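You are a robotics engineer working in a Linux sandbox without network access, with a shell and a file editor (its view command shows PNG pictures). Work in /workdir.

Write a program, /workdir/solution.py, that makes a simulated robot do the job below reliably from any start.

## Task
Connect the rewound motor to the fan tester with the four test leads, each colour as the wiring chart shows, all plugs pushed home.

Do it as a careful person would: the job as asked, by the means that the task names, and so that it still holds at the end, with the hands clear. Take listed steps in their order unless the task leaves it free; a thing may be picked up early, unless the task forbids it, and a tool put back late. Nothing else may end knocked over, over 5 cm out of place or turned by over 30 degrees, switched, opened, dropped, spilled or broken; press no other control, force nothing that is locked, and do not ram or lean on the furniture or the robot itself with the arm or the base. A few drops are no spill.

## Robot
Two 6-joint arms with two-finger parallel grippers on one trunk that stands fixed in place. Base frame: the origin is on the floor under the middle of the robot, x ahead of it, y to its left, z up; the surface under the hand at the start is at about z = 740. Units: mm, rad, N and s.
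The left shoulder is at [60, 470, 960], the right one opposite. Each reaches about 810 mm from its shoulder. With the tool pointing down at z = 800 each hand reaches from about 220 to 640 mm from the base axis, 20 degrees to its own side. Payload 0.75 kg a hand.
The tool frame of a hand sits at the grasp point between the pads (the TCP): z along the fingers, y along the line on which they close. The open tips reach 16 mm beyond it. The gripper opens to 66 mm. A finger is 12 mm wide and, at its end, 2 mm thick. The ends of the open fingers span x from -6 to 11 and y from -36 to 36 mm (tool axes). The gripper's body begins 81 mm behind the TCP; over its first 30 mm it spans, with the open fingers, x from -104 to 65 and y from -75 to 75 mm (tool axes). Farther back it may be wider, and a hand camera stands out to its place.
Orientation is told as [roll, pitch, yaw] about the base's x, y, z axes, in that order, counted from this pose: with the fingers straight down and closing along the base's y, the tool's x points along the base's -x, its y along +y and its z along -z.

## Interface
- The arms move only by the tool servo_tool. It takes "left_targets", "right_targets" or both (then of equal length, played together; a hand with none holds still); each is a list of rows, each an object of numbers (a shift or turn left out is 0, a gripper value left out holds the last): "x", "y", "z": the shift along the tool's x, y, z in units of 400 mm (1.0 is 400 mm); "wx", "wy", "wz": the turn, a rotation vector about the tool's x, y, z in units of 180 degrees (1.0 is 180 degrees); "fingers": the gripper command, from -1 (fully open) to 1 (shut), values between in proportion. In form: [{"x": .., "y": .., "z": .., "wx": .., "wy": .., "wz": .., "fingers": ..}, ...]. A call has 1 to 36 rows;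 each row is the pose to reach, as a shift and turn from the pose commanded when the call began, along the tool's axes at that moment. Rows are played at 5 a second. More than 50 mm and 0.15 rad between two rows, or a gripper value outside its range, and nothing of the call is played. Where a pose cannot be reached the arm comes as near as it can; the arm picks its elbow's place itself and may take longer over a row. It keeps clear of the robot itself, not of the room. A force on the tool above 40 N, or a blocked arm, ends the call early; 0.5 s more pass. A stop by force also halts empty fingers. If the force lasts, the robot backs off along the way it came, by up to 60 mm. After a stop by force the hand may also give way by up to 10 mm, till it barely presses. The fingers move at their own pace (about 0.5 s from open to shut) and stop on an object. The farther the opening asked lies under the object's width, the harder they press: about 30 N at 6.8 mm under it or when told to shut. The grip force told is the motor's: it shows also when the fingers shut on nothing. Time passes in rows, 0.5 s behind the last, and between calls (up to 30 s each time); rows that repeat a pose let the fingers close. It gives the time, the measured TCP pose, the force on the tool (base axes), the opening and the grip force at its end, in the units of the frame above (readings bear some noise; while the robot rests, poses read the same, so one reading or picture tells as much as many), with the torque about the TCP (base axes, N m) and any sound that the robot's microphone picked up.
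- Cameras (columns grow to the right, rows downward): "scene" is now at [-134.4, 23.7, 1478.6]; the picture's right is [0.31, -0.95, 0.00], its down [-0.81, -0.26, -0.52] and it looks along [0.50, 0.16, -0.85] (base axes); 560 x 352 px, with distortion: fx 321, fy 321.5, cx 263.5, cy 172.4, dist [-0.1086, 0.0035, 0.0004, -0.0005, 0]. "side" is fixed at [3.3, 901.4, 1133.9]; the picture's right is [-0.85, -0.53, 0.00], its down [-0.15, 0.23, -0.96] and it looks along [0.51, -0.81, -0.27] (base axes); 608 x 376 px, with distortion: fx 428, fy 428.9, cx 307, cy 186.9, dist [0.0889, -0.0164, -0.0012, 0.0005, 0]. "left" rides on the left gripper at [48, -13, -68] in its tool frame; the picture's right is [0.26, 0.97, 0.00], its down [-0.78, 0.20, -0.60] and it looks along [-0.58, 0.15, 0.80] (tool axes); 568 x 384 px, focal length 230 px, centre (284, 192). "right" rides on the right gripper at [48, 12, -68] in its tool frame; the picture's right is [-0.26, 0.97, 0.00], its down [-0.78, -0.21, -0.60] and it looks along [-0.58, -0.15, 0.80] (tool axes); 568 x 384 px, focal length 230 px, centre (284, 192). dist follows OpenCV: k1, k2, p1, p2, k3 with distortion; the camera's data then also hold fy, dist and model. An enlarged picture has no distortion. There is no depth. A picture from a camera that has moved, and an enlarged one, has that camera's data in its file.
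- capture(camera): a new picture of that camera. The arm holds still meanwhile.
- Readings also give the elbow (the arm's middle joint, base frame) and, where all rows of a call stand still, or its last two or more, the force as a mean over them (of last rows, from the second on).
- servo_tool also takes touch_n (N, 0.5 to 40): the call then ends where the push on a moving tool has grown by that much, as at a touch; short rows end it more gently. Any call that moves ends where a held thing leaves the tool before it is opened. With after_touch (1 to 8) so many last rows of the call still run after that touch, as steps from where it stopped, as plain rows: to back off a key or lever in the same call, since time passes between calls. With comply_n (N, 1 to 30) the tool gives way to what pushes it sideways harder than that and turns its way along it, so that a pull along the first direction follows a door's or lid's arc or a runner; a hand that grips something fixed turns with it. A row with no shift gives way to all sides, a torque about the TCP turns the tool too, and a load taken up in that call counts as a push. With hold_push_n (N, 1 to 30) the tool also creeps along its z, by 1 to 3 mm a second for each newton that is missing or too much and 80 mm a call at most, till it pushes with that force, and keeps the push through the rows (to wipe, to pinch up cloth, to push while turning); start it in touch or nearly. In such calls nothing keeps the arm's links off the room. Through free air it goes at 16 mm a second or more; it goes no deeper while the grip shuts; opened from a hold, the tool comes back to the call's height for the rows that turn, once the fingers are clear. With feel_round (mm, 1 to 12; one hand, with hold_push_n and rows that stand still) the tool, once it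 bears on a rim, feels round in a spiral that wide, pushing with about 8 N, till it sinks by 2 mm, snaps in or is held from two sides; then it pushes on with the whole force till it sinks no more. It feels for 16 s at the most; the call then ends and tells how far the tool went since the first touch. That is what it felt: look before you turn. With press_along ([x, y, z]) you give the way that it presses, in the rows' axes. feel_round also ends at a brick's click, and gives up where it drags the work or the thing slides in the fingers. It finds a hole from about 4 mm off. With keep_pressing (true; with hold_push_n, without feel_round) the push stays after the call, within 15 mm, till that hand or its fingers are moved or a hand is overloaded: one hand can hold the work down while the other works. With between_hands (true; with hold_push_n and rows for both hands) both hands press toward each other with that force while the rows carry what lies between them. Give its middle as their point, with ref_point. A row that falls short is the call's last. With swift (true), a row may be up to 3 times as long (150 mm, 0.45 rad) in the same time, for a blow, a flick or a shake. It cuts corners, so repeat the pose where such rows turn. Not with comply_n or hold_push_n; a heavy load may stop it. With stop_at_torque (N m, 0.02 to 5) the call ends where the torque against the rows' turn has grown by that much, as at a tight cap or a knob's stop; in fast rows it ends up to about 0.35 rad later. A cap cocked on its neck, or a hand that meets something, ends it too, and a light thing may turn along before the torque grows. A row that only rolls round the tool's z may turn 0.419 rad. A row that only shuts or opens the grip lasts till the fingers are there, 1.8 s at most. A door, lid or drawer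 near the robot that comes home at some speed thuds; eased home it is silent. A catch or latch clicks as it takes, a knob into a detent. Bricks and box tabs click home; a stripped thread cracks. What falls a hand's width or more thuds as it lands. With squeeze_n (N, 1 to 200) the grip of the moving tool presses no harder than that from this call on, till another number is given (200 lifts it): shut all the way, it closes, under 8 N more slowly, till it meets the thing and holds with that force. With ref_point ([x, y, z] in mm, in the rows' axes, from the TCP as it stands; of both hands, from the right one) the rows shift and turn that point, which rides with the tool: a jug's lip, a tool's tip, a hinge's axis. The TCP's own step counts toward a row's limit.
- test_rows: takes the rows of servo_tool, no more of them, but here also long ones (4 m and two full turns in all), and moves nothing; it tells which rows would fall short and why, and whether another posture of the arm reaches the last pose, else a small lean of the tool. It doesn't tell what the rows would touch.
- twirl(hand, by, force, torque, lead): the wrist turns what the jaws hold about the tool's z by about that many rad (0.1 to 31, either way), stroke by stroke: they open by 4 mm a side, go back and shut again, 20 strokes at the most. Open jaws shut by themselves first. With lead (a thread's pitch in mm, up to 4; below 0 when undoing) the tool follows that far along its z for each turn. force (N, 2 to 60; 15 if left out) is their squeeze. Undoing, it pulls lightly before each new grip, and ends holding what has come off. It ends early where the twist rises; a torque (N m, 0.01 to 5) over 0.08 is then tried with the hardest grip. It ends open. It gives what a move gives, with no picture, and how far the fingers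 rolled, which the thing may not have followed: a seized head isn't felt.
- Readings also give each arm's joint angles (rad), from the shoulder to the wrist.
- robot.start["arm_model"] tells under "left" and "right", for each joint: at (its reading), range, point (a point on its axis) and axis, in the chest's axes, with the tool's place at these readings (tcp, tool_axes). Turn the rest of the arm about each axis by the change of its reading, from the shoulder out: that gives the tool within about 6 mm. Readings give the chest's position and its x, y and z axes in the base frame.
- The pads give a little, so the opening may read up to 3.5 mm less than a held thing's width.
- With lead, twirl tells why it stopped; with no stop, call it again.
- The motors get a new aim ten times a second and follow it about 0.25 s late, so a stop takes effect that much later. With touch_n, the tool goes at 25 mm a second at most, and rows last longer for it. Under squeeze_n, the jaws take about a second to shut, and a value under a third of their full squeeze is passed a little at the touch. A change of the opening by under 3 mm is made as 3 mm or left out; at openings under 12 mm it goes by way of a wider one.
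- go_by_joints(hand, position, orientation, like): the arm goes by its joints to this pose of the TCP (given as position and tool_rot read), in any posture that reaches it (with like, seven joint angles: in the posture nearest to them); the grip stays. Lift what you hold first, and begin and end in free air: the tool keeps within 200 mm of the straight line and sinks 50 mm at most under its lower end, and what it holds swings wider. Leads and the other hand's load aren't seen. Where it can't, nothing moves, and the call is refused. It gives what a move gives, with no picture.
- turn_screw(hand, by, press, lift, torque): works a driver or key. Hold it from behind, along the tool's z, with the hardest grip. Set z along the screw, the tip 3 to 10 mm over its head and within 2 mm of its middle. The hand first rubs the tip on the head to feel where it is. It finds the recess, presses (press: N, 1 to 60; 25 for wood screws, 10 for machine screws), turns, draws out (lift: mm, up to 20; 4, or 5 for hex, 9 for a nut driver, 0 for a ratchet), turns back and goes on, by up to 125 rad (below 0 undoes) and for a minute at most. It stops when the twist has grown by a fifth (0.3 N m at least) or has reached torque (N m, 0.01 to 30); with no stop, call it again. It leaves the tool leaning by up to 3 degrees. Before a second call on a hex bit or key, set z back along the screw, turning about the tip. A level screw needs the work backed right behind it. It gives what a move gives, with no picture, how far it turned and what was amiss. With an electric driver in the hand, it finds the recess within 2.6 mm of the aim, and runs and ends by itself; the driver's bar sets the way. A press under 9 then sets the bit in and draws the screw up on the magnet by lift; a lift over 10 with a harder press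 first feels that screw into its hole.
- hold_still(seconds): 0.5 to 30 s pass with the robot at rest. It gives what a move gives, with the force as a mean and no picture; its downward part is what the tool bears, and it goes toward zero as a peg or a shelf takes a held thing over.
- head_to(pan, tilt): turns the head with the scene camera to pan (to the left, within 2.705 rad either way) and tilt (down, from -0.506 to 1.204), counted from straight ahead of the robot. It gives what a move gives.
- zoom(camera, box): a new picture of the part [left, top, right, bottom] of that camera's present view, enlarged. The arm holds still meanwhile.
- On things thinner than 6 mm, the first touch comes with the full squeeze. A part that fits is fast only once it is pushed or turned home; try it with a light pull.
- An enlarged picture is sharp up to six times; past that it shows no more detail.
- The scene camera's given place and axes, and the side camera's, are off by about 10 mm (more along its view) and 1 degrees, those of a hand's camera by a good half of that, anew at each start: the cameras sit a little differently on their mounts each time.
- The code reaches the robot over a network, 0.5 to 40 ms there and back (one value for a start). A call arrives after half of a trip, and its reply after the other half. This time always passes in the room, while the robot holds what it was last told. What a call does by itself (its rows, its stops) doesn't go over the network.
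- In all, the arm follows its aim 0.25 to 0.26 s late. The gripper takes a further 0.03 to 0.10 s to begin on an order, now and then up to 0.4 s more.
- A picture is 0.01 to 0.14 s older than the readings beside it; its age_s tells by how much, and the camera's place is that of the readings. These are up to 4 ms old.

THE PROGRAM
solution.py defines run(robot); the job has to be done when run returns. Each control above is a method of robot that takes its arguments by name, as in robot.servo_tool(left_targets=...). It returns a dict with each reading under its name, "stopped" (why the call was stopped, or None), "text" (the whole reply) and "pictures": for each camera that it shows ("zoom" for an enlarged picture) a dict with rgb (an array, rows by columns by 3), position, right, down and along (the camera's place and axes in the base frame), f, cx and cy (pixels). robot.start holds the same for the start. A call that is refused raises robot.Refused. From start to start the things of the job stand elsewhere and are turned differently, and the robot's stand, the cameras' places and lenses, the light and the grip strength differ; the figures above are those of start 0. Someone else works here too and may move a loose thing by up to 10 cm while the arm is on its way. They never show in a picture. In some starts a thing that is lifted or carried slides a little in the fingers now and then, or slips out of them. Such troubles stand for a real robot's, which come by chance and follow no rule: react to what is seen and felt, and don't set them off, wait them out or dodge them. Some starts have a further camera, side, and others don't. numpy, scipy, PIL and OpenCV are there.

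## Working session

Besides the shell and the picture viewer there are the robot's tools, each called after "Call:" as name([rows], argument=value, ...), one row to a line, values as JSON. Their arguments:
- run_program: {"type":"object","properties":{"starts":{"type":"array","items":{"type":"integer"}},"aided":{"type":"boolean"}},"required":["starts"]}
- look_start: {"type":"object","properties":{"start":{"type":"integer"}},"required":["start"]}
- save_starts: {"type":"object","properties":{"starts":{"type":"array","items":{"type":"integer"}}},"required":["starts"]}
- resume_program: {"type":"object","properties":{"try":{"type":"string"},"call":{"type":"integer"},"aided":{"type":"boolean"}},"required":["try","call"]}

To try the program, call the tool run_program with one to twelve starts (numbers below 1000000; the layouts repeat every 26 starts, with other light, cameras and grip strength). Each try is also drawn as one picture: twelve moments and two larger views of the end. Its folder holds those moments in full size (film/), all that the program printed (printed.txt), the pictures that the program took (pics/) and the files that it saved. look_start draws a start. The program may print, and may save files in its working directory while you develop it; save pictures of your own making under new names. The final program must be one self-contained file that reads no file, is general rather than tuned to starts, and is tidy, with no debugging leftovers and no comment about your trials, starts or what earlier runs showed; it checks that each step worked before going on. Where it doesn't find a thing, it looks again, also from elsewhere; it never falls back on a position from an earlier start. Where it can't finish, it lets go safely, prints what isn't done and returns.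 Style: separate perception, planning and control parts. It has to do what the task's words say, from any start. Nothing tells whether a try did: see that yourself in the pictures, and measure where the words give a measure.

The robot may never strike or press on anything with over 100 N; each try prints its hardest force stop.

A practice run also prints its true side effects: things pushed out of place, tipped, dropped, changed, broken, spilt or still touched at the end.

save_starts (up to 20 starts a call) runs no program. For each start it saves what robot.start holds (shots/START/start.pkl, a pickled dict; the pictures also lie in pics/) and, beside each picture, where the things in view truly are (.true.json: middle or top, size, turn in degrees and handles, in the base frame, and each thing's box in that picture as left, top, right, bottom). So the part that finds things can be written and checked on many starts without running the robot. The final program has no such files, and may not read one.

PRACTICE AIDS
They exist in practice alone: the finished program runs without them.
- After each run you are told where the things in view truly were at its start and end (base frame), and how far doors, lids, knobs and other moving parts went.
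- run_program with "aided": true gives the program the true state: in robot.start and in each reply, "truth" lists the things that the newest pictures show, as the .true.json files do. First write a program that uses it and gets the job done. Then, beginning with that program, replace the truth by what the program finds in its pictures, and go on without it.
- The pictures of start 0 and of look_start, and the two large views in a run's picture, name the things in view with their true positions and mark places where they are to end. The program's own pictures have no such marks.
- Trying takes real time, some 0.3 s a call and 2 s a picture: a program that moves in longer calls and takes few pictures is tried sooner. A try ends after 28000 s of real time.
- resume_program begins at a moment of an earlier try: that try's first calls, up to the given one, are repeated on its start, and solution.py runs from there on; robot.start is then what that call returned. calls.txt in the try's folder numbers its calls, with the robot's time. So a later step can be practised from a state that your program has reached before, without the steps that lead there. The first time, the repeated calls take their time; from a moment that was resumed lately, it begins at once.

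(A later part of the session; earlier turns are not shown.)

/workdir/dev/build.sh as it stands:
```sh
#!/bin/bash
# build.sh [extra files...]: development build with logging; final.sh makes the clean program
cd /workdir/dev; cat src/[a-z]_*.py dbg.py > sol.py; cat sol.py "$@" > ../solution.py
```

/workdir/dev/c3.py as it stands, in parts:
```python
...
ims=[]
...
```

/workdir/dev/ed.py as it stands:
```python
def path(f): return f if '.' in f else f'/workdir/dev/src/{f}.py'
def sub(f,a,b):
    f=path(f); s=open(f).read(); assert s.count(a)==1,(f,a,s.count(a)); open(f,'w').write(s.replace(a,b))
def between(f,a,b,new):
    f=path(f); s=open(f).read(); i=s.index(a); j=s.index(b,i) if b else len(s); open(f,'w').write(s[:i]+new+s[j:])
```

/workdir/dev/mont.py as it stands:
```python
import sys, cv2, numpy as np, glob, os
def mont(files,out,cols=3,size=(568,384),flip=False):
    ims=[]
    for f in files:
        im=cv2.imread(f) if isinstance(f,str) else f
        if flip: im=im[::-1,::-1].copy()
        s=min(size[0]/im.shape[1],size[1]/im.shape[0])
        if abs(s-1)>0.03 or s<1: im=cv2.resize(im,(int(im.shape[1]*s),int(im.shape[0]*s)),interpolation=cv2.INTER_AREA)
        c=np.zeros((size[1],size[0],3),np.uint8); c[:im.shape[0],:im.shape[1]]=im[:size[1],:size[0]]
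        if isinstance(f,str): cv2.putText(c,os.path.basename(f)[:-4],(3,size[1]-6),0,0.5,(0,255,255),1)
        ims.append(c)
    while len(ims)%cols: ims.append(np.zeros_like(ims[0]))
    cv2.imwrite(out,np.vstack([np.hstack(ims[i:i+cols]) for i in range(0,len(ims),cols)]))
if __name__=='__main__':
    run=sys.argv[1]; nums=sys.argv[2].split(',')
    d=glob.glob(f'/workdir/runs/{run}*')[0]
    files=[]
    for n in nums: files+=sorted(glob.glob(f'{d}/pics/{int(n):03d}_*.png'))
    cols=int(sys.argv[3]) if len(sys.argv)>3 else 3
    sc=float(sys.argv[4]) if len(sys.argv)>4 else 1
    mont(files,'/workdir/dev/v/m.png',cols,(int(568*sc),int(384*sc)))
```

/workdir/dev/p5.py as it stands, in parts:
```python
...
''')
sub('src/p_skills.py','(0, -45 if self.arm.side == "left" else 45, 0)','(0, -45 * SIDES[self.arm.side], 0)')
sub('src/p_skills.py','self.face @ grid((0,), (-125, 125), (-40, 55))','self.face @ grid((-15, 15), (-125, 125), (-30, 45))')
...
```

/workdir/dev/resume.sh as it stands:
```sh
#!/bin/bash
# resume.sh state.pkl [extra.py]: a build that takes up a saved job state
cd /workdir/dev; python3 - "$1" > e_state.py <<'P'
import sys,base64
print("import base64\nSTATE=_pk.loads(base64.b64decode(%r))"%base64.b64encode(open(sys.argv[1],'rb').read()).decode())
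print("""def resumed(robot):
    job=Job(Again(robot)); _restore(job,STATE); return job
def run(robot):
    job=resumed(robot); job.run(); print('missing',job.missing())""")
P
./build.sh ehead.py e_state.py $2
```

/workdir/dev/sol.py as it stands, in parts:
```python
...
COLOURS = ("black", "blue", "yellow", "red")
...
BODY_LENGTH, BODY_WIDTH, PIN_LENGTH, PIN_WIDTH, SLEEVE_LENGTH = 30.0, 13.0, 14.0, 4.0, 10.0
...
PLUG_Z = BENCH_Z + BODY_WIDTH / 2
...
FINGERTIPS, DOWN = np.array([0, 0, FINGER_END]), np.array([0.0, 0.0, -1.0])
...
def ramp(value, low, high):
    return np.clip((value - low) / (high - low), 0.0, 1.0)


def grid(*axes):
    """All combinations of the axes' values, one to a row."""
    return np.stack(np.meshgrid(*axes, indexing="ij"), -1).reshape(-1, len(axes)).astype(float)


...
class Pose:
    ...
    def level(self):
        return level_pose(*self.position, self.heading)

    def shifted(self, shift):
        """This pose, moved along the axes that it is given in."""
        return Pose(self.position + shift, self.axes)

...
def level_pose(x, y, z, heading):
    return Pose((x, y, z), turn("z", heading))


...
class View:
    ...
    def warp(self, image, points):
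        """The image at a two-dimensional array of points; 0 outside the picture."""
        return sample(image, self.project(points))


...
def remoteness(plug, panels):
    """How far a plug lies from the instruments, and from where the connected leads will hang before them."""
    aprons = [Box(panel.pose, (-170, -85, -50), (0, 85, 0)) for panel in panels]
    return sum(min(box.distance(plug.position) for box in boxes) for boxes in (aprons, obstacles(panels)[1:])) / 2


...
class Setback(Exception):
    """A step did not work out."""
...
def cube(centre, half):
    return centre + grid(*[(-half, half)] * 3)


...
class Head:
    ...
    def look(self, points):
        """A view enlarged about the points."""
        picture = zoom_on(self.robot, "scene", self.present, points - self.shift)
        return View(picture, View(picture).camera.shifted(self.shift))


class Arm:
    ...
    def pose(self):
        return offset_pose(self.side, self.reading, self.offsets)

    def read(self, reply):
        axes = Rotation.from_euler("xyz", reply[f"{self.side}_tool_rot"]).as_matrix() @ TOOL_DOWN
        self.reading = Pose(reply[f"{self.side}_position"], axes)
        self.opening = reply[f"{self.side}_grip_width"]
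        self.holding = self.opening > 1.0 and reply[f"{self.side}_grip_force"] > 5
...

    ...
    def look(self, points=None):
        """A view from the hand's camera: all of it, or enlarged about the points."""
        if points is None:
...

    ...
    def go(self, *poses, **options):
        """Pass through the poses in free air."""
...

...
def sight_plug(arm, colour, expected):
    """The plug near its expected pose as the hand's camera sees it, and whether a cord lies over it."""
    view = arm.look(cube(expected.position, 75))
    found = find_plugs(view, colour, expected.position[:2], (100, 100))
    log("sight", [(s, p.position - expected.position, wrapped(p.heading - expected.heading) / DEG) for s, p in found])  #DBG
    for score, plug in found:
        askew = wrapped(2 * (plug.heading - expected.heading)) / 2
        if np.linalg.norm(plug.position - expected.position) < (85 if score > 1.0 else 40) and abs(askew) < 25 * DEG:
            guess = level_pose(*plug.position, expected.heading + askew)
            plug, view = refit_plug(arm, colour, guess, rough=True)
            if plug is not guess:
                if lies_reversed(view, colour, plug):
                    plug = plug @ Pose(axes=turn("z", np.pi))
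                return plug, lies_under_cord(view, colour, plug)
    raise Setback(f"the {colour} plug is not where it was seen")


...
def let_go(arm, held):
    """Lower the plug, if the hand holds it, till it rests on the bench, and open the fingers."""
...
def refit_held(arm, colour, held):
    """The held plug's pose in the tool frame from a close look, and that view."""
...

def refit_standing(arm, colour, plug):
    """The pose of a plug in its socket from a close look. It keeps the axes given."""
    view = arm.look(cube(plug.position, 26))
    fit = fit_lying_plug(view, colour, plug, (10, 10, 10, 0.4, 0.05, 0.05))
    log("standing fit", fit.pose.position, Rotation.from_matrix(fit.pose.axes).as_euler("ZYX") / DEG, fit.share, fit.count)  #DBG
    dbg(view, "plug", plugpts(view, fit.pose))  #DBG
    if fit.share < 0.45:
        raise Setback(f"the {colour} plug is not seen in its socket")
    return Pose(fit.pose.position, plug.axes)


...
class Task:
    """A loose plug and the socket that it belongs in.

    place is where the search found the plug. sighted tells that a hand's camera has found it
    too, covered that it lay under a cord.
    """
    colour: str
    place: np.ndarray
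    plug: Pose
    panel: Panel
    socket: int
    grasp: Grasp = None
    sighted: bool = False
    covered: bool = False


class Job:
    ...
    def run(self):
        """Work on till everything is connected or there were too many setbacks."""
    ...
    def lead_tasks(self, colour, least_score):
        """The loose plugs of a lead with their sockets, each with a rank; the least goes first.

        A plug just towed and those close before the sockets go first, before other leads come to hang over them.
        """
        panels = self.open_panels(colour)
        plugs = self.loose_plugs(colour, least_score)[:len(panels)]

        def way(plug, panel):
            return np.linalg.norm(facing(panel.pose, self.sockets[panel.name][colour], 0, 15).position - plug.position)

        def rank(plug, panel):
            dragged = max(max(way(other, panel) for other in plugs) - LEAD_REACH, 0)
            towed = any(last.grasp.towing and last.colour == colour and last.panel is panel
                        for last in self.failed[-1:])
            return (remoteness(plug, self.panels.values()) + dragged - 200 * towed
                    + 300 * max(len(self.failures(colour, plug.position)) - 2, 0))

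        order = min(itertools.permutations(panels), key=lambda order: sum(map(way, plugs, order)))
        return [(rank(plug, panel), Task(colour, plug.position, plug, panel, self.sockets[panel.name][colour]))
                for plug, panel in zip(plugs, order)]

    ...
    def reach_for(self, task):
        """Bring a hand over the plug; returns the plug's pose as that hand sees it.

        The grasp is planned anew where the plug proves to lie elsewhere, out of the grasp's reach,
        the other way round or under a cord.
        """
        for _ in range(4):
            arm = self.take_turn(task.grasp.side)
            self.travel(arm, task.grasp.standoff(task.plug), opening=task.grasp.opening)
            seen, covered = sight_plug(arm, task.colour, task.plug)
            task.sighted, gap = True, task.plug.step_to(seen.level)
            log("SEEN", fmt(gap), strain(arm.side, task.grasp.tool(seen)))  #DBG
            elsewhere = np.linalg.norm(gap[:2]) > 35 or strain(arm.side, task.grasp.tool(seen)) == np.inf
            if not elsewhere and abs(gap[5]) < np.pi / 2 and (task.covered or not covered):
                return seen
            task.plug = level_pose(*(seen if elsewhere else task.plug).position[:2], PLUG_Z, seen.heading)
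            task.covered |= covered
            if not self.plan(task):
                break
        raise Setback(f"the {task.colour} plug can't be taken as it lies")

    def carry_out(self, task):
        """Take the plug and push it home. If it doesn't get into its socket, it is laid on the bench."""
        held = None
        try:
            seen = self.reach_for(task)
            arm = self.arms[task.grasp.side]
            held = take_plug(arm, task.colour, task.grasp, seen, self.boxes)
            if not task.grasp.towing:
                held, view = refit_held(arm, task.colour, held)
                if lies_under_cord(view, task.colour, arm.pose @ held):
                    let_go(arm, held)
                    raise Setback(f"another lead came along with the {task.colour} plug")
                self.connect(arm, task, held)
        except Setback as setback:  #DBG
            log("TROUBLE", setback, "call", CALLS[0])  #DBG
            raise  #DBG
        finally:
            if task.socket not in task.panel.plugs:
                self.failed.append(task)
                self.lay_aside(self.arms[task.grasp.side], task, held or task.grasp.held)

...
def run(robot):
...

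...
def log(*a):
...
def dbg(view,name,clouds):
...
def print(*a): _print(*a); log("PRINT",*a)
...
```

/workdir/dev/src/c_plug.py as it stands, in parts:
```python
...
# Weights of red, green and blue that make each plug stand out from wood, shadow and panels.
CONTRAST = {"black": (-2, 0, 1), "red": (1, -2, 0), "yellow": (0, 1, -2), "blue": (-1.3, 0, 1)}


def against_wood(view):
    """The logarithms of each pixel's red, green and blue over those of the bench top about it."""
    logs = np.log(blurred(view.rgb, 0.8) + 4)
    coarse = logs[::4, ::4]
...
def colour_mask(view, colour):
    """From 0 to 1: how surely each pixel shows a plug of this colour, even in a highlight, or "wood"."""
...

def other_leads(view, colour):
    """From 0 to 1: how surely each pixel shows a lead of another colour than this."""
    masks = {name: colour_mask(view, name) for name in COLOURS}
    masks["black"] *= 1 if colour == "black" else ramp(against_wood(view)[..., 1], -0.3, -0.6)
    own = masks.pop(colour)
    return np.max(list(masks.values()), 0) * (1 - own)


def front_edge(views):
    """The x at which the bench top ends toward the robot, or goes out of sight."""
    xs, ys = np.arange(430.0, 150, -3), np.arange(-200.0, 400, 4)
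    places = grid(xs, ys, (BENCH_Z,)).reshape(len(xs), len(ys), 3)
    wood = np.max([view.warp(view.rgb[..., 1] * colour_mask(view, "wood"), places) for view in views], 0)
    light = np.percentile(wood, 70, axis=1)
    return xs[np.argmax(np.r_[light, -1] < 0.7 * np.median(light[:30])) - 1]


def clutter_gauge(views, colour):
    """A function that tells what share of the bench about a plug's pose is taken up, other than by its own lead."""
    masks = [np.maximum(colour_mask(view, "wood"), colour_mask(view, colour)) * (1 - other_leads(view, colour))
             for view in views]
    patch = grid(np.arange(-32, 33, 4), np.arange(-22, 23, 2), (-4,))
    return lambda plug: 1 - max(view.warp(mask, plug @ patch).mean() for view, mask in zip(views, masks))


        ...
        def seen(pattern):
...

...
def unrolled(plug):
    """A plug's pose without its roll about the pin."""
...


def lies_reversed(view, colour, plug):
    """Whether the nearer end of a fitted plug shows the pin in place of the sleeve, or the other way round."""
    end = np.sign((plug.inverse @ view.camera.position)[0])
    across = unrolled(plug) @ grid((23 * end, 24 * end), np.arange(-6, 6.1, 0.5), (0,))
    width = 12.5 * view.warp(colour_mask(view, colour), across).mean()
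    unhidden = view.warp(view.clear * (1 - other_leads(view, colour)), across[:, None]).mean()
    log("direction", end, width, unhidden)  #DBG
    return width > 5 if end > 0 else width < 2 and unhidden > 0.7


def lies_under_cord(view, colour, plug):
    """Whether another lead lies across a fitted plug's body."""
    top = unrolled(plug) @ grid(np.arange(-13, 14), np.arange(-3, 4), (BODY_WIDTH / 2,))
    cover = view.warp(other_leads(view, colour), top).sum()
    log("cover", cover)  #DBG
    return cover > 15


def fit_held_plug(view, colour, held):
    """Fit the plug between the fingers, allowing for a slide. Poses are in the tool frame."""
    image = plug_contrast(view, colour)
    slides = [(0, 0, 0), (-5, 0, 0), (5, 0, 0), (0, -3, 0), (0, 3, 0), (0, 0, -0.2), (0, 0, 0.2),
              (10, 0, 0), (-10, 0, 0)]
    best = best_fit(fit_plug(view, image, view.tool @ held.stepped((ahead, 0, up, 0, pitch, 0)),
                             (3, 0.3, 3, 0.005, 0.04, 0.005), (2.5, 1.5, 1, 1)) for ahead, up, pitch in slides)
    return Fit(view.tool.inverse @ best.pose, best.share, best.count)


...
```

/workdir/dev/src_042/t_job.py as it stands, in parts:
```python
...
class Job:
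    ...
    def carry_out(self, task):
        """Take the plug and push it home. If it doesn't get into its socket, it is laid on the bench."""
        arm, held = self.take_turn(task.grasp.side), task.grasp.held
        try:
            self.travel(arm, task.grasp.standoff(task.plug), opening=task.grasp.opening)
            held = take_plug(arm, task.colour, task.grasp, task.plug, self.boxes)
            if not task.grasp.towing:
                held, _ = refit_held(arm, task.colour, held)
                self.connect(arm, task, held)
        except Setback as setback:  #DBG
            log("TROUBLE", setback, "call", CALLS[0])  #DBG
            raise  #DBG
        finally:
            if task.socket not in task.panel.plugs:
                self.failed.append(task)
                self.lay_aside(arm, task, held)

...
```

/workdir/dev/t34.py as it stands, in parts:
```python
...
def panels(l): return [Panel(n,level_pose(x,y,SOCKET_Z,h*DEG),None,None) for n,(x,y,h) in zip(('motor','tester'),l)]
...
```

View /workdir/dev/v/a.jpg

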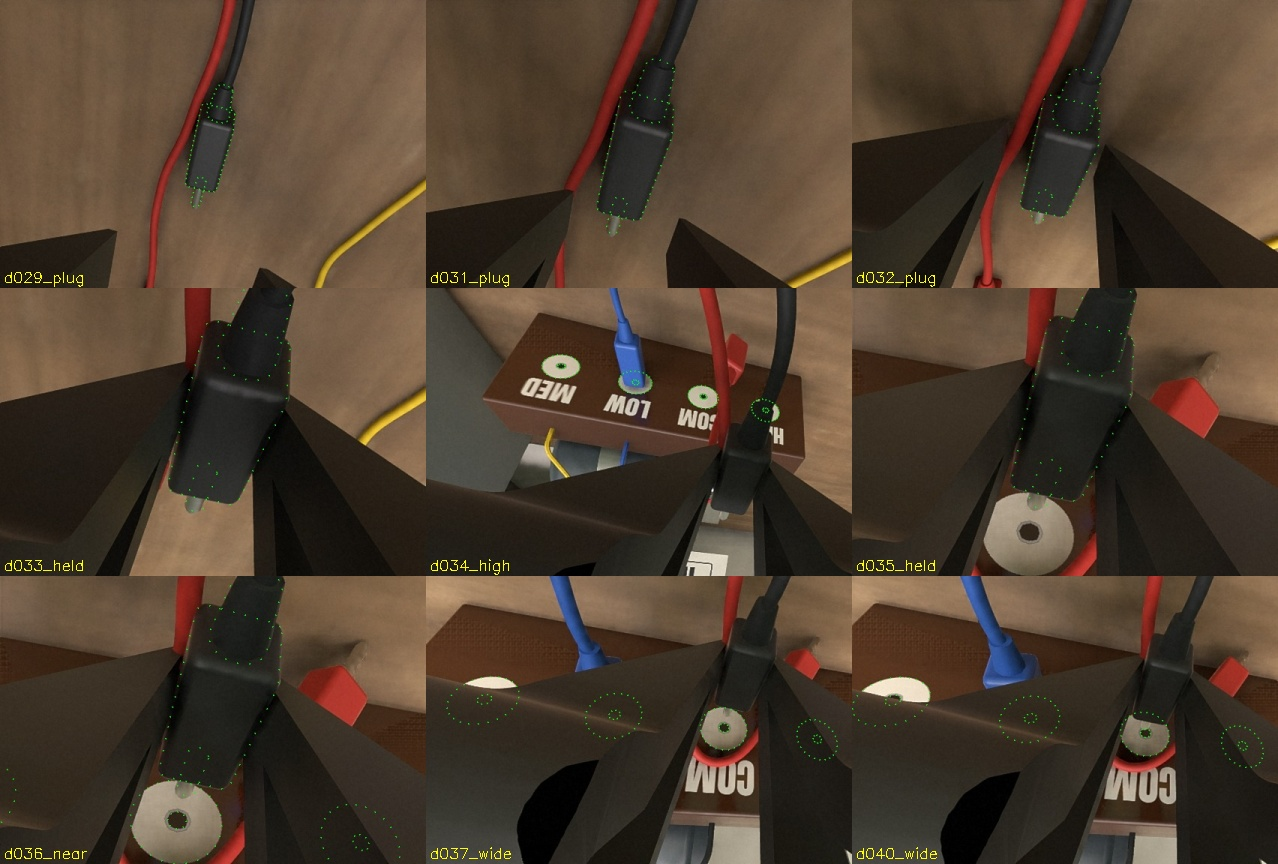

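```bash
cd /workdir/dev; cat > t48.py <<'P'
import glob,re,numpy as np,collections,cv2,sys
from mont import mont
W=collections.defaultdict(list); ims=[]
for f in sorted(sum((glob.glob(f'../runs/{a}*/log.txt') for a in sys.argv[1:]),[])):
    L=open(f).read().splitlines(); run=f.split('/')[2]; last=None
    for i,l in enumerate(L):
        if l.strip().startswith('d') and l.strip().endswith('_plug'): last=int(l.strip()[1:4])
        if l.startswith('soft width'): sw=float(l.split()[2])
        if l.startswith('width'):
            w=float(l.split()[1])
            if w>8: W[run].append(w)
            if w>12.25:
                print(run,last,sw,w)
                for n in (last,last+1):
                    g=glob.glob(f'../runs/{run}/d{n:03d}_*')
                    if g:
                        im=cv2.imread(g[0]); cv2.putText(im,f'{run[2:]} {sw} {w}',(5,30),0,1,(0,255,255),2); ims.append(im)
a=np.concatenate(list(W.values())); print(len(a),collections.Counter(a.round(1).tolist()).most_common())
mont(ims,'v/a.jpg',4,(320,216))
P
python3 t48.py 056 057 060 062 063
```

```text
056_start3 20 14.6 12.3
056_start3 25 14.8 14.2
056_start7 81 21.0 13.2
057_start32 20 14.6 13.9
062_start35 102 15.8 15.1
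063_start2614 32 19.4 13.2
063_start2616 64 19.0 13.5
361 [(11.9, 143), (12.0, 72), (11.8, 72), (12.1, 56), (12.2, 8), (11.7, 3), (13.2, 2), (12.3, 1), (14.2, 1), (13.9, 1), (15.1, 1), (13.5, 1)]
```

View /workdir/dev/v/a.jpg

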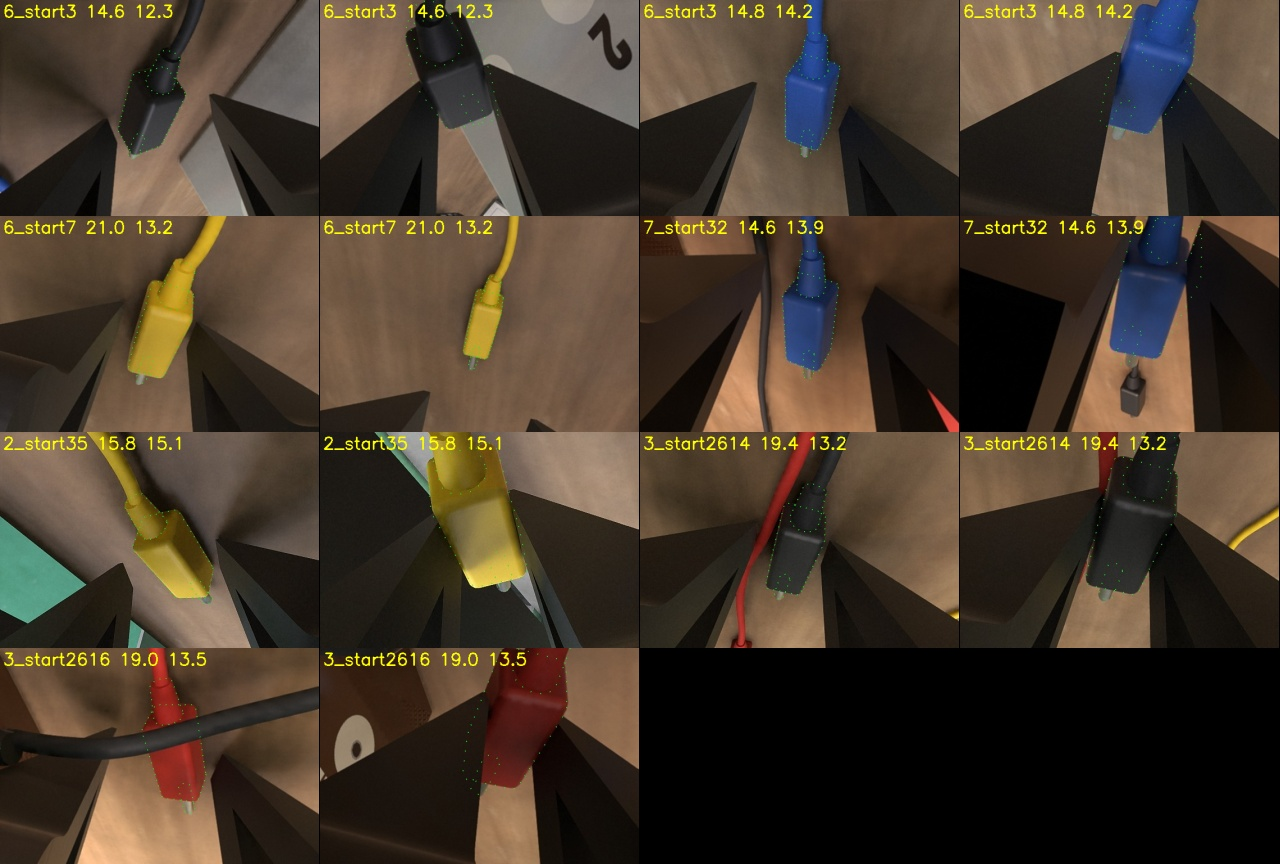

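```bash
cd /workdir/dev; grep -A75 "call 402" ../runs/063_start2610/log.txt | grep "CHOICE\|SEEN\|refit\|cover\|lying bla" | cut -c1-140 | head -40; grep -h "SEEN" ../runs/06[023]*/log.txt | python3 -c "
import sys,re,numpy as np
L=sys.stdin.readlines(); a=np.array([[float(x) for x in re.findall(r'-?\d+\.?\d*',l)][:3] for l in L]); print(len(a),sum('inf' in l for l in L)); print(np.percentile(a[:,2],[0,5,25,50,75,95,100]))"
```

```text
CHOICE black tester 0.00 (left 30.00 15.00 0.00 0.00 False) call 402
refit [ 305.1 -191.7  738. ] [-94.1   0.3   0.4] 0.92 80
cover 0.00
SEEN [ 15.  -12.   -8.5][ 0.   0.  -0.6] inf
CHOICE black tester 0.00 (left 35.00 5.00 15.00 0.00 False) call 406
refit [ 307.2 -190.4  738.6] [-94.2   0.4  -0. ] 0.96 85
cover 0.00
SEEN [-1.5  2.  -7.9][ 0.   0.  -0.1] inf
CHOICE black tester 0.00 (left 30.00 20.00 0.00 0.00 False) call 409
refit [ 305.8 -189.9  739. ] [-94.   -0.    0.6] 0.92 82
cover 0.00
SEEN [-0.5 -1.5 -7.5][0.  0.  0.2] inf
CHOICE black tester 0.00 (left 35.00 5.00 15.00 0.00 False) call 412
refit [ 307.4 -189.6  739.5] [-93.8  -0.4   0.7] 0.90 73
cover 0.00
SEEN [-0.4  1.6 -7. ][0.  0.  0.2] inf
CHOICE black tester 0.00 (left 30.00 20.00 0.00 0.00 False) call 415
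lying black ((1.28 [ 318.  -177.5] -93.50) (0.91 [ 490. -425.] 58.00) (0.88 [ 544. -434.] 86.50) (0.85 [ 513. -381.] -170.00))
CHOICE black tester 0.00 (left 25.00 20.00 -15.00 0.00 False) call 421
refit [ 302.9 -188.9  739.9] [-94.3   0.2   0.9] 0.88 67
cover 0.00
SEEN [ 12.3 -14.4  -6.6][ 0.   0.  -0.8] inf
CHOICE black tester 0.00 (left 35.00 0.00 15.00 0.00 False) call 425
refit [ 307.7 -190.8  739.3] [-93.9   0.4   0.3] 0.95 75
cover 0.00
SEEN [ 1.6  5.  -7.2][0.  0.  0.4] inf
CHOICE black tester 0.00 (left 35.00 5.00 15.00 0.00 False) call 428
refit [ 307.5 -189.8  739. ] [-93.9  -0.4   0.4] 0.92 77
cover 0.00
SEEN [-0.9 -0.3 -7.5][ 0.  0. -0.] inf
CHOICE black tester 0.00 (left 35.00 5.00 15.00 0.00 False) call 431
refit [ 307.4 -190.7  738.6] [-93.7  -0.2   0.8] 0.93 77
cover 0.00
SEEN [ 0.8  0.  -7.9][0.  0.  0.2] inf
CHOICE black tester 0.00 (left 35.00 5.00 15.00 0.00 False) call 434
lying black ((1.28 [ 318.  -177.5] -93.50) (0.92 [ 490. -425.] 58.00) (0.89 [ 544. -434.] 84.00) (0.84 [ 512.5 -381. ] -170.00))
CHOICE black tester 0.00 (right -30.00 0.00 0.00 28.00 True) call 440
refit [ 308.1 -183.7  737.8] [-94.1   0.3  -0.5] 0.96 104
cover 0.00
259 16
[-10.2   -8.21  -5.9   -5.    -3.9   -2.09   0.8 ]
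```

```bash
cd /workdir/dev; grep -n "other_leads\|lies_under_cord" src/*.py; python3 - <<'P'
from ed import *
between('c_plug','def other_leads(','def front_edge(','''def other_leads(view, colour):
    """For each colour other than this, from 0 to 1: how surely each pixel shows its lead."""
    masks = {name: colour_mask(view, name) for name in COLOURS}
    masks["black"] *= 1 if colour == "black" else ramp(against_wood(view)[..., 1], -0.3, -0.6)
    return {name: mask * (1 - masks[colour]) for name, mask in masks.items() if name != colour}


def free_of_others(view, colour):
    """From 0 to 1: how surely each pixel shows no lead of another colour than this."""
    return 1 - np.max(list(other_leads(view, colour).values()), 0)


''')
sub('c_plug','* (1 - other_leads(view, colour))\n','* free_of_others(view, colour)\n')
sub('c_plug','view.clear * (1 - other_leads(view, colour))','view.clear * free_of_others(view, colour)')
between('c_plug','def lies_under_cord(','def fit_held_plug(','''def lead_on(view, colour, plug, patch):
    """The colour of another lead that shows on a patch of points about a fitted plug, or None."""
    areas = {name: view.warp(mask, unrolled(plug) @ patch).sum() for name, mask in other_leads(view, colour).items()}
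    log("cover", list(areas.items()))  #DBG
    return max(areas, key=areas.get) if sum(areas.values()) > 15 else None


''')
sub('c_plug','''"blue": (-1.3, 0, 1)}
''','''"blue": (-1.3, 0, 1)}

# Points, a millimetre apart, where another cord shows that lies over a plug or is pinched beside it.
OVER_PLUG = grid(np.arange(-13, 14), np.arange(-3, 4), (BODY_WIDTH / 2,))
BESIDE_PLUG = grid(np.arange(-30, -9), np.r_[-10:-5, 6:11], (-3,))
''')
sub('p_skills','return plug, lies_under_cord(view, colour, plug)','return plug, lead_on(view, colour, plug, OVER_PLUG) is not None')
sub('p_skills','''def refit_standing(''','''def lead_caught(arm, colour, held):
    """The colour of another lead that has come along over the held plug or beside it, or None."""
    plug, wedged = arm.pose @ held, arm.opening > BODY_WIDTH - 0.5
    view = arm.look(cube(plug @ (-6, 0, 0), 24))
    dbg(view, "caught", [unrolled(plug) @ BESIDE_PLUG[::3]])  #DBG
    return lead_on(view, colour, plug, np.r_[OVER_PLUG, BESIDE_PLUG] if wedged else OVER_PLUG)


def refit_standing(''')
sub('t_job','''                held, view = refit_held(arm, task.colour, held)
                if lies_under_cord(view, task.colour, arm.pose @ held):
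                    let_go(arm, held)
                    raise Setback(f"another lead came along with the {task.colour} plug")
''','''                held, _ = refit_held(arm, task.colour, held)
                task.caught = lead_caught(arm, task.colour, held)
                if task.caught:
                    let_go(arm, held)
                    task.place = (arm.pose @ held).position
                    raise Setback(f"the {task.caught} lead came along with the {task.colour} plug")
''')
sub('t_job','''    place is where the search found the plug. sighted tells that a hand's camera has found it
    too, covered that it lay under a cord.
''','''    place is where the search found the plug. sighted tells that a hand's camera has found it
    too, covered that it lay under a cord, and caught which other lead came along with it.
''')
sub('t_job','''    covered: bool = False
''','''    covered: bool = False
    caught: str = None
''')
sub('t_job','''        A plug just towed and those close before the sockets go first, before other leads come to hang over them.
''','''        A plug just towed or a lead just caught goes first. Then come the plugs close before the
        sockets, before other leads hang over them.
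''')
between('t_job','            towed = any(','                    + 300 * max(','''            urgent = any(last.caught == colour or (last.grasp.towing and last.colour == colour and last.panel is panel)
                         for last in self.failed[-1:])
            return (remoteness(plug, self.panels.values()) + dragged - 300 * urgent
''')
sub('t_job','task.plug = level_pose(*(seen if elsewhere else task.plug).position[:2], PLUG_Z, seen.heading)','task.plug = level_pose(*(seen if elsewhere else task.plug).position, seen.heading)')
P
ls ../runs/063_start2614/state*; cat ehead.py; sed -n 104,116p ../runs/063_start2614/calls.txt
```

```text
src/c_plug.py:42:def other_leads(view, colour):
src/c_plug.py:61:    masks = [np.maximum(colour_mask(view, "wood"), colour_mask(view, colour)) * (1 - other_leads(view, colour))
src/c_plug.py:180:    unhidden = view.warp(view.clear * (1 - other_leads(view, colour)), across[:, None]).mean()
src/c_plug.py:185:def lies_under_cord(view, colour, plug):
src/c_plug.py:188:    cover = view.warp(other_leads(view, colour), top).sum()
src/p_skills.py:23:                return plug, lies_under_cord(view, colour, plug)
src/t_job.py:320:                if lies_under_cord(view, task.colour, arm.pose @ held):
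../runs/063_start2614/state_111.pkl
../runs/063_start2614/state_174.pkl
../runs/063_start2614/state_237.pkl
../runs/063_start2614/state_307.pkl
../runs/063_start2614/state_368.pkl
../runs/063_start2614/state_419.pkl
../runs/063_start2614/state_476.pkl
../runs/063_start2614/state_530.pkl
../runs/063_start2614/state_586.pkl
../runs/063_start2614/state_642.pkl
../runs/063_start2614/state_698.pkl
../runs/063_start2614/state_754.pkl
../runs/063_start2614/state_810.pkl
../runs/063_start2614/state_866.pkl
../runs/063_start2614/state_922.pkl

def things(r):
    t=r['truth']; return t['things'] if isinstance(t,dict) else t
class Bare(Arm):
    def __init__(s,robot,side):
        s.robot,s.side,s.twist=Listener(robot),side,Pose(); s.read(robot.start)
    def read(s,r): Arm.read(s,r); s.reply=r
class Exp:
    def __init__(s,robot,side,col,head,inst,depth):
        s.robot,s.col,s.inst=robot,col,inst; s.a=a=Bare(robot,side); s.A=turn('z',head*DEG); s.n=s.A[:,0]; s.p0=a.pose; s.d0=depth
        s.pt=a.pose.inverse@(a.pose@(0,0,13)+29*s.n)
    def off(s): return (s.a.pose@s.pt-s.p0@s.pt)@s.A+(s.d0,0,0)
    def show(s,tag):
        a=s.a; _print(tag,s.off(),Rotation.from_matrix(a.pose.axes@s.p0.axes.T).as_rotvec()@s.A/DEG,'F',np.round(a.force@s.A),a.robot.heard["snap"],(a.reply['stopped'] or '')[30:60])
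    def tr(s):
        T=things(s.robot.capture(camera='scene'))+things(s.robot.capture(camera=s.a.side))
        _print({(*t['centre'],t['yaw'] if t['name']==s.inst else t['tilt']) for t in T if t['name']==s.inst or t['name']==s.col+' test plug' and t['centre'][2]>770})
def thrust(push,steps,**opt):
    arm=push.arm; pivot=Pose(push.start@push.point); poses=[]; here=joint_angles(arm.side,arm.reading); rows=[]
    for force,travel in steps:
        place=push.start.shifted(travel*push.direction)
        wrench=force*np.r_[push.direction,np.cross(arm.reading.axes@push.point,push.direction)]
        aim=joint_angles(arm.side,place)+jacobian(arm.side,arm.reading).T@wrench/JOINT_STIFFNESS
        st=arm.reading.step_to(arm_frames(arm.side,here+wrapped(aim-push.aim))[2]); _print('   row',st[:3],st[3:]/DEG)
        rows.append(dict(zip(("x","y","z","wx","wy","wz"),(st/np.repeat((400,np.pi),3)).tolist())))
    push.aim=aim; r=arm.robot.servo_tool(**{arm.side+'_targets':rows},**opt); arm.read(r); return r['stopped']
class Again:
    """A robot whose start holds fresh pictures, for resumed tries."""
    def __init__(s,robot):
        s.robot=robot; r=dict(robot.hold_still(seconds=0.5)); r['pictures']={c:robot.capture(camera=c)['pictures'][c] for c in ('left','right')}; s.start=r
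    def __getattr__(s,n): return getattr(s.robot,n)
def apply2(push,force,travel,swing=(0,0,0),hold=1):
    """force: vector in base axes"""
    arm,pivot=push.arm,Pose(push.start@push.point)
    place=(pivot.stepped(np.r_[travel*push.direction,swing])@pivot.inverse)@push.start
    wrench=np.r_[force,np.cross(arm.reading.axes@push.point,force)]
    aim=joint_angles(arm.side,place)+jacobian(arm.side,arm.reading).T@wrench/JOINT_STIFFNESS
    turns,push.aim=wrapped(aim-push.aim),aim
    return arm.play([arm_frames(arm.side,joint_angles(arm.side,arm.reading)+turns)[2]@arm.twist]*hold)
class Push2(Push):
    FR=np.zeros(6)
    def __init__(s,arm,direction,point):
        Push.__init__(s,arm,direction,point); s.aim=arm.reading; s.joints=joint_angles(arm.side,arm.reading)
        s.lead=s.ways=np.sign(joint_angles(arm.side,arm.reading.shifted(4*direction))-s.joints); s.twist=0
    def apply(s,force,travel,twist=0):
        arm,pivot=s.arm,Pose(s.start@s.point)
        place=(pivot.stepped(np.r_[travel*s.direction,twist*s.direction])@pivot.inverse)@s.start
        wrench=force*np.r_[s.direction,np.cross(place.axes@s.point,s.direction)]
        joints=joint_angles(arm.side,place)
        if twist!=s.twist: s.ways=np.sign(wrapped(joints-s.joints))
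        s.joints,s.twist=joints,twist
        aim=arm_frames(arm.side,joints+jacobian(arm.side,place).T@wrench/JOINT_STIFFNESS+s.FR*(s.ways-s.lead))[2]
        step,s.aim=s.aim.inverse@aim,aim
        return arm.play([arm.reading@step@arm.twist])
104 203.6 s servo_tool
105 204.9 s servo_tool
106 206.3 s servo_tool
107 207.0 s servo_tool
108 208.8 s servo_tool
109 210.6 s servo_tool
110 218.3 s servo_tool
111 219.7 s servo_tool
112 219.7 s zoom
113 220.4 s zoom
114 221.1 s zoom
115 221.1 s zoom
116 230.5 s servo_tool
```

```bash
cd /workdir/dev; ./resume.sh ../runs/063_start2614/state_111.pkl; cd ..; python3 -c "import solution"
```

```text
(no output)
```

Call:
resume_program(try="063_start2614", call=111)

```text
start 2614: the program ran to its end; ended at 900 s after 463 calls; force stops 0; side effects: none; picture: runs/064_start2614/film.png
truly, at the start (base frame, mm): yellow test lead middle [271.0, 167.0, 743.0]; yellow test plug middle [279.0, 438.0, 746.0], turned -27.0 degrees; yellow test plug middle [262.0, -105.0, 746.0], turned -34.0 degrees; black test lead middle [367.0, 40.0, 744.0]; black test plug middle [354.0, 296.0, 746.0], turned -30.0 degrees; black test plug middle [352.0, -211.0, 746.0], turned 175.0 degrees; red test lead middle [381.0, 137.0, 742.0]; red test plug middle [364.0, 408.0, 746.0], turned -119.0 degrees; red test plug middle [401.0, -131.0, 746.0], turned 46.0 degrees; blue test lead middle [364.0, 52.0, 744.0]; blue test plug middle [420.0, 306.0, 746.0], turned -83.0 degrees; blue test plug middle [316.0, -203.0, 746.0], turned -75.0 degrees; fan tester middle [571.0, -14.0, 815.0], turned -82.0 degrees; cabin fan rotor middle [337.0, -374.0, 754.0], turned -50.0 degrees; rewound motor middle [576.0, 239.0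, 805.0], turned -88.0 degrees
truly, at the end (base frame, mm): yellow test lead middle [360.0, 56.0, 760.0]; yellow test plug middle [490.0, 169.0, 788.0], turned -87.0 degrees; yellow test plug middle [497.0, -48.0, 788.0], turned -82.0 degrees; black test lead middle [361.0, 140.0, 760.0]; black test plug middle [487.0, 261.0, 788.0], turned -86.0 degrees; black test plug middle [482.0, 43.0, 788.0], turned -85.0 degrees; red test lead middle [405.0, 102.0, 758.0]; red test plug middle [487.0, 307.0, 788.0], turned -82.0 degrees; red test plug middle [503.0, -94.0, 788.0], turned -83.0 degrees; blue test lead middle [366.0, 96.0, 759.0]; blue test plug middle [488.0, 215.0, 788.0], turned -86.0 degrees; blue test plug middle [490.0, -3.0, 788.0], turned -83.0 degrees; knurled thumb screw middle [338.0, -522.0, 757.0], turned -90.0 degrees; knurled thumb screw middle [292.0, -522.0, 757.0], turned -90.0 degrees; cabin fan rotor middle [337.0, -374.0, 754.0], turned -50.0 degrees; cabin fan rear guard middle [520.0, -460.0, 762.0], turned -78.0 degrees
Setback: the red lead came along with the black plug.
missing []
```

```bash
cd /workdir/dev; python3 summ.py 064; grep "cover" ../runs/064_start2614/log.txt | sort | uniq -c | sort -rn | head; python3 - <<'P'
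from mont import mont
import glob
d='/workdir/runs/064_start2614/'
mont(sorted(glob.glob(d+'d*_caught.jpg'))[:6],'v/a.jpg',3,(426,288))
P
```

```text
== 064_start2614
  bla/m l t20 r0 s0 @6 a(-1 -1 0) sw14 w12 <<Setback: the red lead came along with the black plug.>>
  red/t r t25 r10 s0 @45 a(-1 0 1) sw12 w12 i5/12 z-0 p5 e1(-0.4 -0.2)>(7.4 0.2 0.0) SNAP F4 n7 d6
  red/m l t20 r0 s0 @100 a(1 -1 0) sw18 w12 i10/12 z1 p1 e2(-0.4 0.4)>(7.4 0.4 -0.5) SNAP F4 n8 d6
  bla/m l t25 r0 s0 @157 a(-1 -1 1) sw12 w12 i5/12 z-0 p5 e2(0.6 0.6)>(5.2 0.1 -0.1) SNAP F6 n12 d8
  bla/t l t30 r5 s0 @216
  bla/t l t30 r10 s0 @220
  bla/t r t30 r0 s0 @223 a(-3 -0 3) sw15 w12 i15/7 z1 p10 e4(-0.5 -0.2)>(7.4 0.5 0.0) SNAP F4 n8 d5
  blu/t r t30 r0 s0 @281 a(-3 1 5) a(2 0 1) sw12 w12 i5/12 z-0 p9 e4(0.0 0.2)>(5.8 0.0 0.2) SNAP F5 n11 d7
  yel/m l t30 r5 s0 @349 a(-0 -1 1) sw13 w12 i5/12 z-0 p10 e2(0.3 -0.0)>(7.2 0.4 0.1) SNAP F6 n8 d4
  yel/t r t25 r-5 s0 @401 a(0 0 0) sw12 w12 i0/12 z1 p5 e6(-0.2 0.8)>(6.8 0.1 -0.1) SNAP F3 n7 d7 <<missing ()>>
      7 cover ((blue 0.00) (yellow 0.00) (red 0.00))
      4 cover ((black 0.00) (blue 0.00) (yellow 0.00))
      4 cover ((black 0.00) (blue 0.00) (red 0.00))
      1 cover ((blue 0.00) (yellow 0.00) (red 58.11))
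      1 cover ((black 0.53) (yellow 0.00) (red 0.00))
      1 cover ((black 0.00) (yellow 0.00) (red 0.00))
```

View /workdir/dev/v/a.jpg

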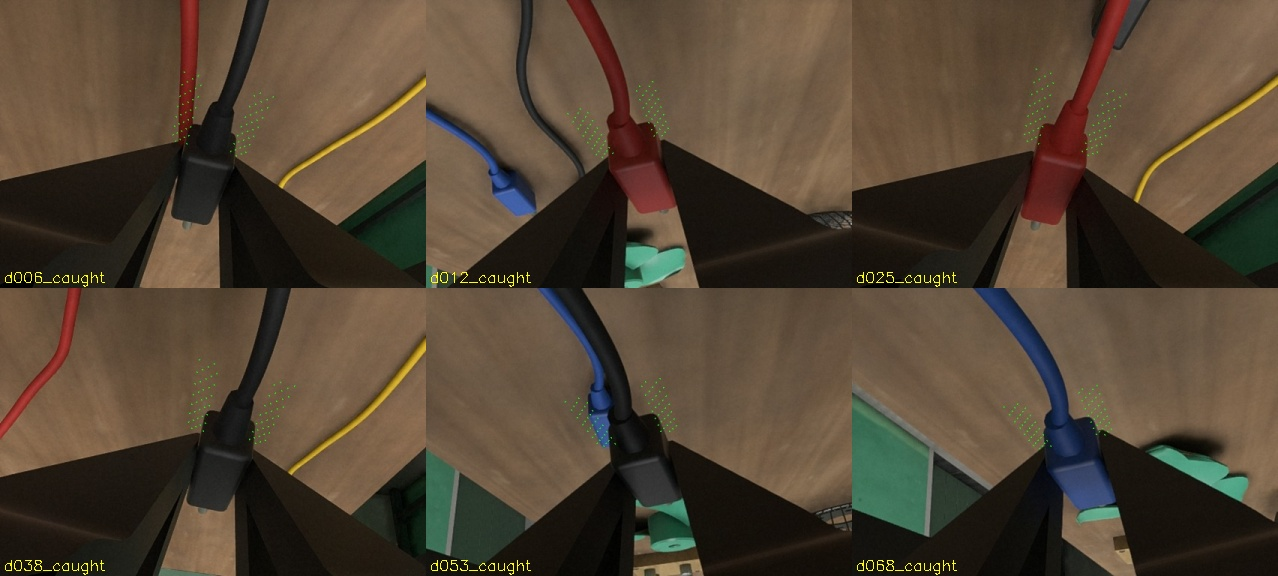

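```bash
cd /workdir/dev; grep -m3 "width" ../runs/064_start2614/log.txt; for r in ../runs/06[23]*; do echo -n "$(basename $r): "; grep "^width" $r/log.txt | awk '{printf "%s ", $2}'; echo; done
```

```text
soft width 14.40 [-3.1 -1.8 14.6]
width 12.50 [-2.3 -0.9 13.5]
soft width 12.50 [-6.1 -5.5 12.4]
062_start28: 11.90 2.60 11.90 11.90 11.90 11.90 11.90 11.90 11.90 
062_start29: 2.50 12.00 11.90 11.90 11.80 11.90 11.90 11.90 11.90 11.90 
062_start32: 11.80 11.80 11.80 11.80 11.80 12.10 11.80 12.10 11.80 12.10 
062_start33: 11.90 11.90 11.90 11.90 11.90 11.90 11.90 11.90 
062_start35: 11.90 2.50 11.90 11.90 11.90 11.90 11.90 15.10 11.90 
062_start38: 12.10 12.10 12.10 12.10 12.10 12.10 12.10 12.10 12.10 
062_start39: 11.90 12.10 12.00 11.90 11.90 12.00 12.00 12.00 
062_start58: 12.20 11.90 11.90 11.90 12.20 11.90 11.90 11.90 11.90 
063_start2600: 11.80 11.80 11.80 11.80 11.80 11.80 12.20 11.80 11.80 
063_start2601: 12.00 11.80 12.00 12.00 12.00 11.80 12.00 11.80 
063_start2604: 11.90 11.90 11.90 11.90 11.90 11.90 11.90 11.90 11.90 
063_start2605: 11.90 11.90 11.90 11.90 11.90 11.90 11.90 11.90 
063_start2608: 11.90 11.90 11.90 11.90 11.90 12.20 11.90 11.90 11.90 
063_start2610: 11.80 11.80 11.80 12.00 12.00 11.80 12.00 11.80 11.80 
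063_start2611: 12.00 12.00 12.00 12.00 12.00 12.00 12.00 12.00 
063_start2614: 12.00 13.20 12.00 12.00 12.00 11.80 12.00 
063_start2615: 12.00 12.00 12.20 12.00 12.00 11.70 12.00 12.00 
063_start2616: 12.00 12.20 11.70 12.00 13.50 12.00 12.00 12.00 12.00 
063_start2617: 2.00 11.90 11.90 11.90 11.90 11.80 11.90 11.80 11.90 
063_start2618: 12.00 12.00 11.80 12.00 11.80 12.00 12.00 11.80 
```

```bash
cd /workdir/dev; python3 - <<'P'
from ed import *
between('c_plug','def lead_on(','def fit_held_plug(','''def lead_on(patch, colour, *looks):
    """The colour of another lead that covers a patch about a plug in each look, a (view, plug's pose); or None."""
    covers = [{name: view.warp(mask, unrolled(plug) @ patch) for name, mask in other_leads(view, colour).items()}
              for view, plug in looks]
    areas = {name: np.prod([cover[name] for cover in covers], 0).sum() for name in covers[0]}
    log("cover", len(looks), len(patch), [(k, v) for k, v in areas.items() if v > 0.5])  #DBG
    return max(areas, key=areas.get) if sum(areas.values()) > 15 else None


''')
sub('p_skills','lead_on(view, colour, plug, OVER_PLUG) is not None','lead_on(OVER_PLUG, colour, (view, plug)) is not None')
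between('p_skills','def lead_caught(','def refit_standing(','''def lead_caught(arm, colour, held):
    """The colour of another lead that has come along over the held plug or pinched beside it, or None.

    One that merely lies on the bench behind the plug has moved on in a second look from aside.
    """
    def look():
        return arm.look(cube(arm.pose @ held @ (-6, 0, 0), 24)), arm.pose @ held

    first, aside = look(), (arm.pose @ held).level.axes[:, 1]
    dbg(first[0], "caught", [unrolled(first[1]) @ BESIDE_PLUG[::3]])  #DBG
    caught = lead_on(OVER_PLUG, colour, first)
    if not caught and lead_on(BESIDE_PLUG, colour, first):
        arm.go(arm.pose.shifted(-20 * (np.sign(aside[0]) * aside + DOWN)), stride=15.0)
        caught = lead_on(BESIDE_PLUG, colour, first, look())
    return caught


''')
P
./resume.sh ../runs/063_start2614/state_111.pkl; cd ..; python3 -c "import solution"
```

```text
(no output)
```

Call:
resume_program(try="063_start2614", call=111)

```text
start 2614: the program ran to its end; ended at 828 s after 434 calls; force stops 0; side effects: none; picture: runs/065_start2614/film.png
truly, at the start (base frame, mm): yellow test lead middle [271.0, 167.0, 743.0]; yellow test plug middle [279.0, 438.0, 746.0], turned -27.0 degrees; yellow test plug middle [262.0, -105.0, 746.0], turned -34.0 degrees; black test lead middle [367.0, 40.0, 744.0]; black test plug middle [354.0, 296.0, 746.0], turned -30.0 degrees; black test plug middle [352.0, -211.0, 746.0], turned 175.0 degrees; red test lead middle [381.0, 137.0, 742.0]; red test plug middle [364.0, 408.0, 746.0], turned -119.0 degrees; red test plug middle [401.0, -131.0, 746.0], turned 46.0 degrees; blue test lead middle [364.0, 52.0, 744.0]; blue test plug middle [420.0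, 306.0, 746.0], turned -83.0 degrees; blue test plug middle [316.0, -203.0, 746.0], turned -75.0 degrees; fan tester middle [571.0, -14.0, 815.0], turned -82.0 degrees; cabin fan rotor middle [337.0, -374.0, 754.0], turned -50.0 degrees; rewound motor middle [576.0, 239.0, 805.0], turned -88.0 degrees
truly, at the end (base frame, mm): yellow test lead middle [359.0, 56.0, 761.0]; yellow test plug middle [491.0, 167.0, 788.0], turned -86.0 degrees; yellow test plug middle [496.0, -47.0, 788.0], turned -80.0 degrees; black test lead middle [361.0, 146.0, 760.0]; black test plug middle [489.0, 259.0, 788.0], turned -87.0 degrees; black test plug middle [484.0, 44.0, 788.0], turned 99.0 degrees; red test lead middle [407.0, 101.0, 756.0]; red test plug middle [486.0, 305.0, 788.0], turned -85.0 degrees; red test plug middle [502.0, -92.0, 788.0], turned -84.0 degrees; blue test lead middle [365.0, 97.0, 759.0]; blue test plug middle [490.0, 213.0, 788.0], turned -85.0 degrees; blue test plug middle [489.0, -1.0, 788.0], turned -83.0 degrees; knurled thumb screw middle [338.0, -522.0, 757.0], turned -90.0 degrees; knurled thumb screw middle [292.0, -522.0, 757.0], turned -90.0 degrees; cabin fan rotor middle [337.0, -374.0, 754.0], turned -50.0 degrees; cabin fan rear guard middle [520.0, -460.0, 762.0], turned -78.0 degrees
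missing []
```

```bash
cd /workdir/dev; python3 summ.py 065; grep "cover" ../runs/065_start2614/log.txt | sort | uniq -c | sort -rn | head; python3 - <<'P'
from mont import mont
import glob
d='/workdir/runs/065_start2614/'
mont(sorted(glob.glob(d+'d*_caught.jpg'))[:6],'v/a.jpg',3,(426,288))
P
```

```text
== 065_start2614
  bla/m l t20 r0 s0 @6 a(-0 -1 -0) sw14 w13 i-5/12 z3 p1 e2(0.0 -0.6)>(8.7 0.2 -0.6) SNAP F5 n10 d7
  bla/t l t30 r5 s0 @62
  bla/t l t25 r20 s-15 @66 a(1 0 1) sw13 w12 i-10/12 z-0 p5 e2(-0.3 0.4)>(8.7 -0.3 -0.9) SNAP F5 n8 d5
  red/m l t20 r0 s0 @121 a(1 -1 0) sw20 w12 i5/12 z0 p0 e6(0.1 -0.1)>(7.1 -0.1 -0.6) SNAP F4 n8 d5
  red/t r t25 r5 s15 @180 a(-1 0 1) sw13 w12 i0/12 z-0 p5 e9(0.1 0.2)>(6.9 0.2 0.1) SNAP F4 n9 d7
  blu/t r t30 r0 s0 @248 a(-2 1 1) sw13 w12 i5/12 z0 p10 e5(0.2 -0.4)>(6.9 0.6 0.1) SNAP F6 n9 d4
  yel/m l t30 r0 s0 @309 a(-0 -1 1) sw12 w12 i5/12 z-0 p10 e4(0.2 -0.2)>(7.2 -0.0 -0.5) SNAP F4 n8 d5
  yel/t r t25 r-5 s0 @364 a(0 -0 -0) sw12 w12 i0/12 z0 p5 e8(-0.0 0.1)>(7.3 0.2 0.2) SNAP F5 n7 d5 <<missing ()>>
     15 cover 1 189 ()
      5 cover 1 210 ()
      1 cover 1 210 ((red 7.17))
      1 cover 1 210 ((black 7.12))
```

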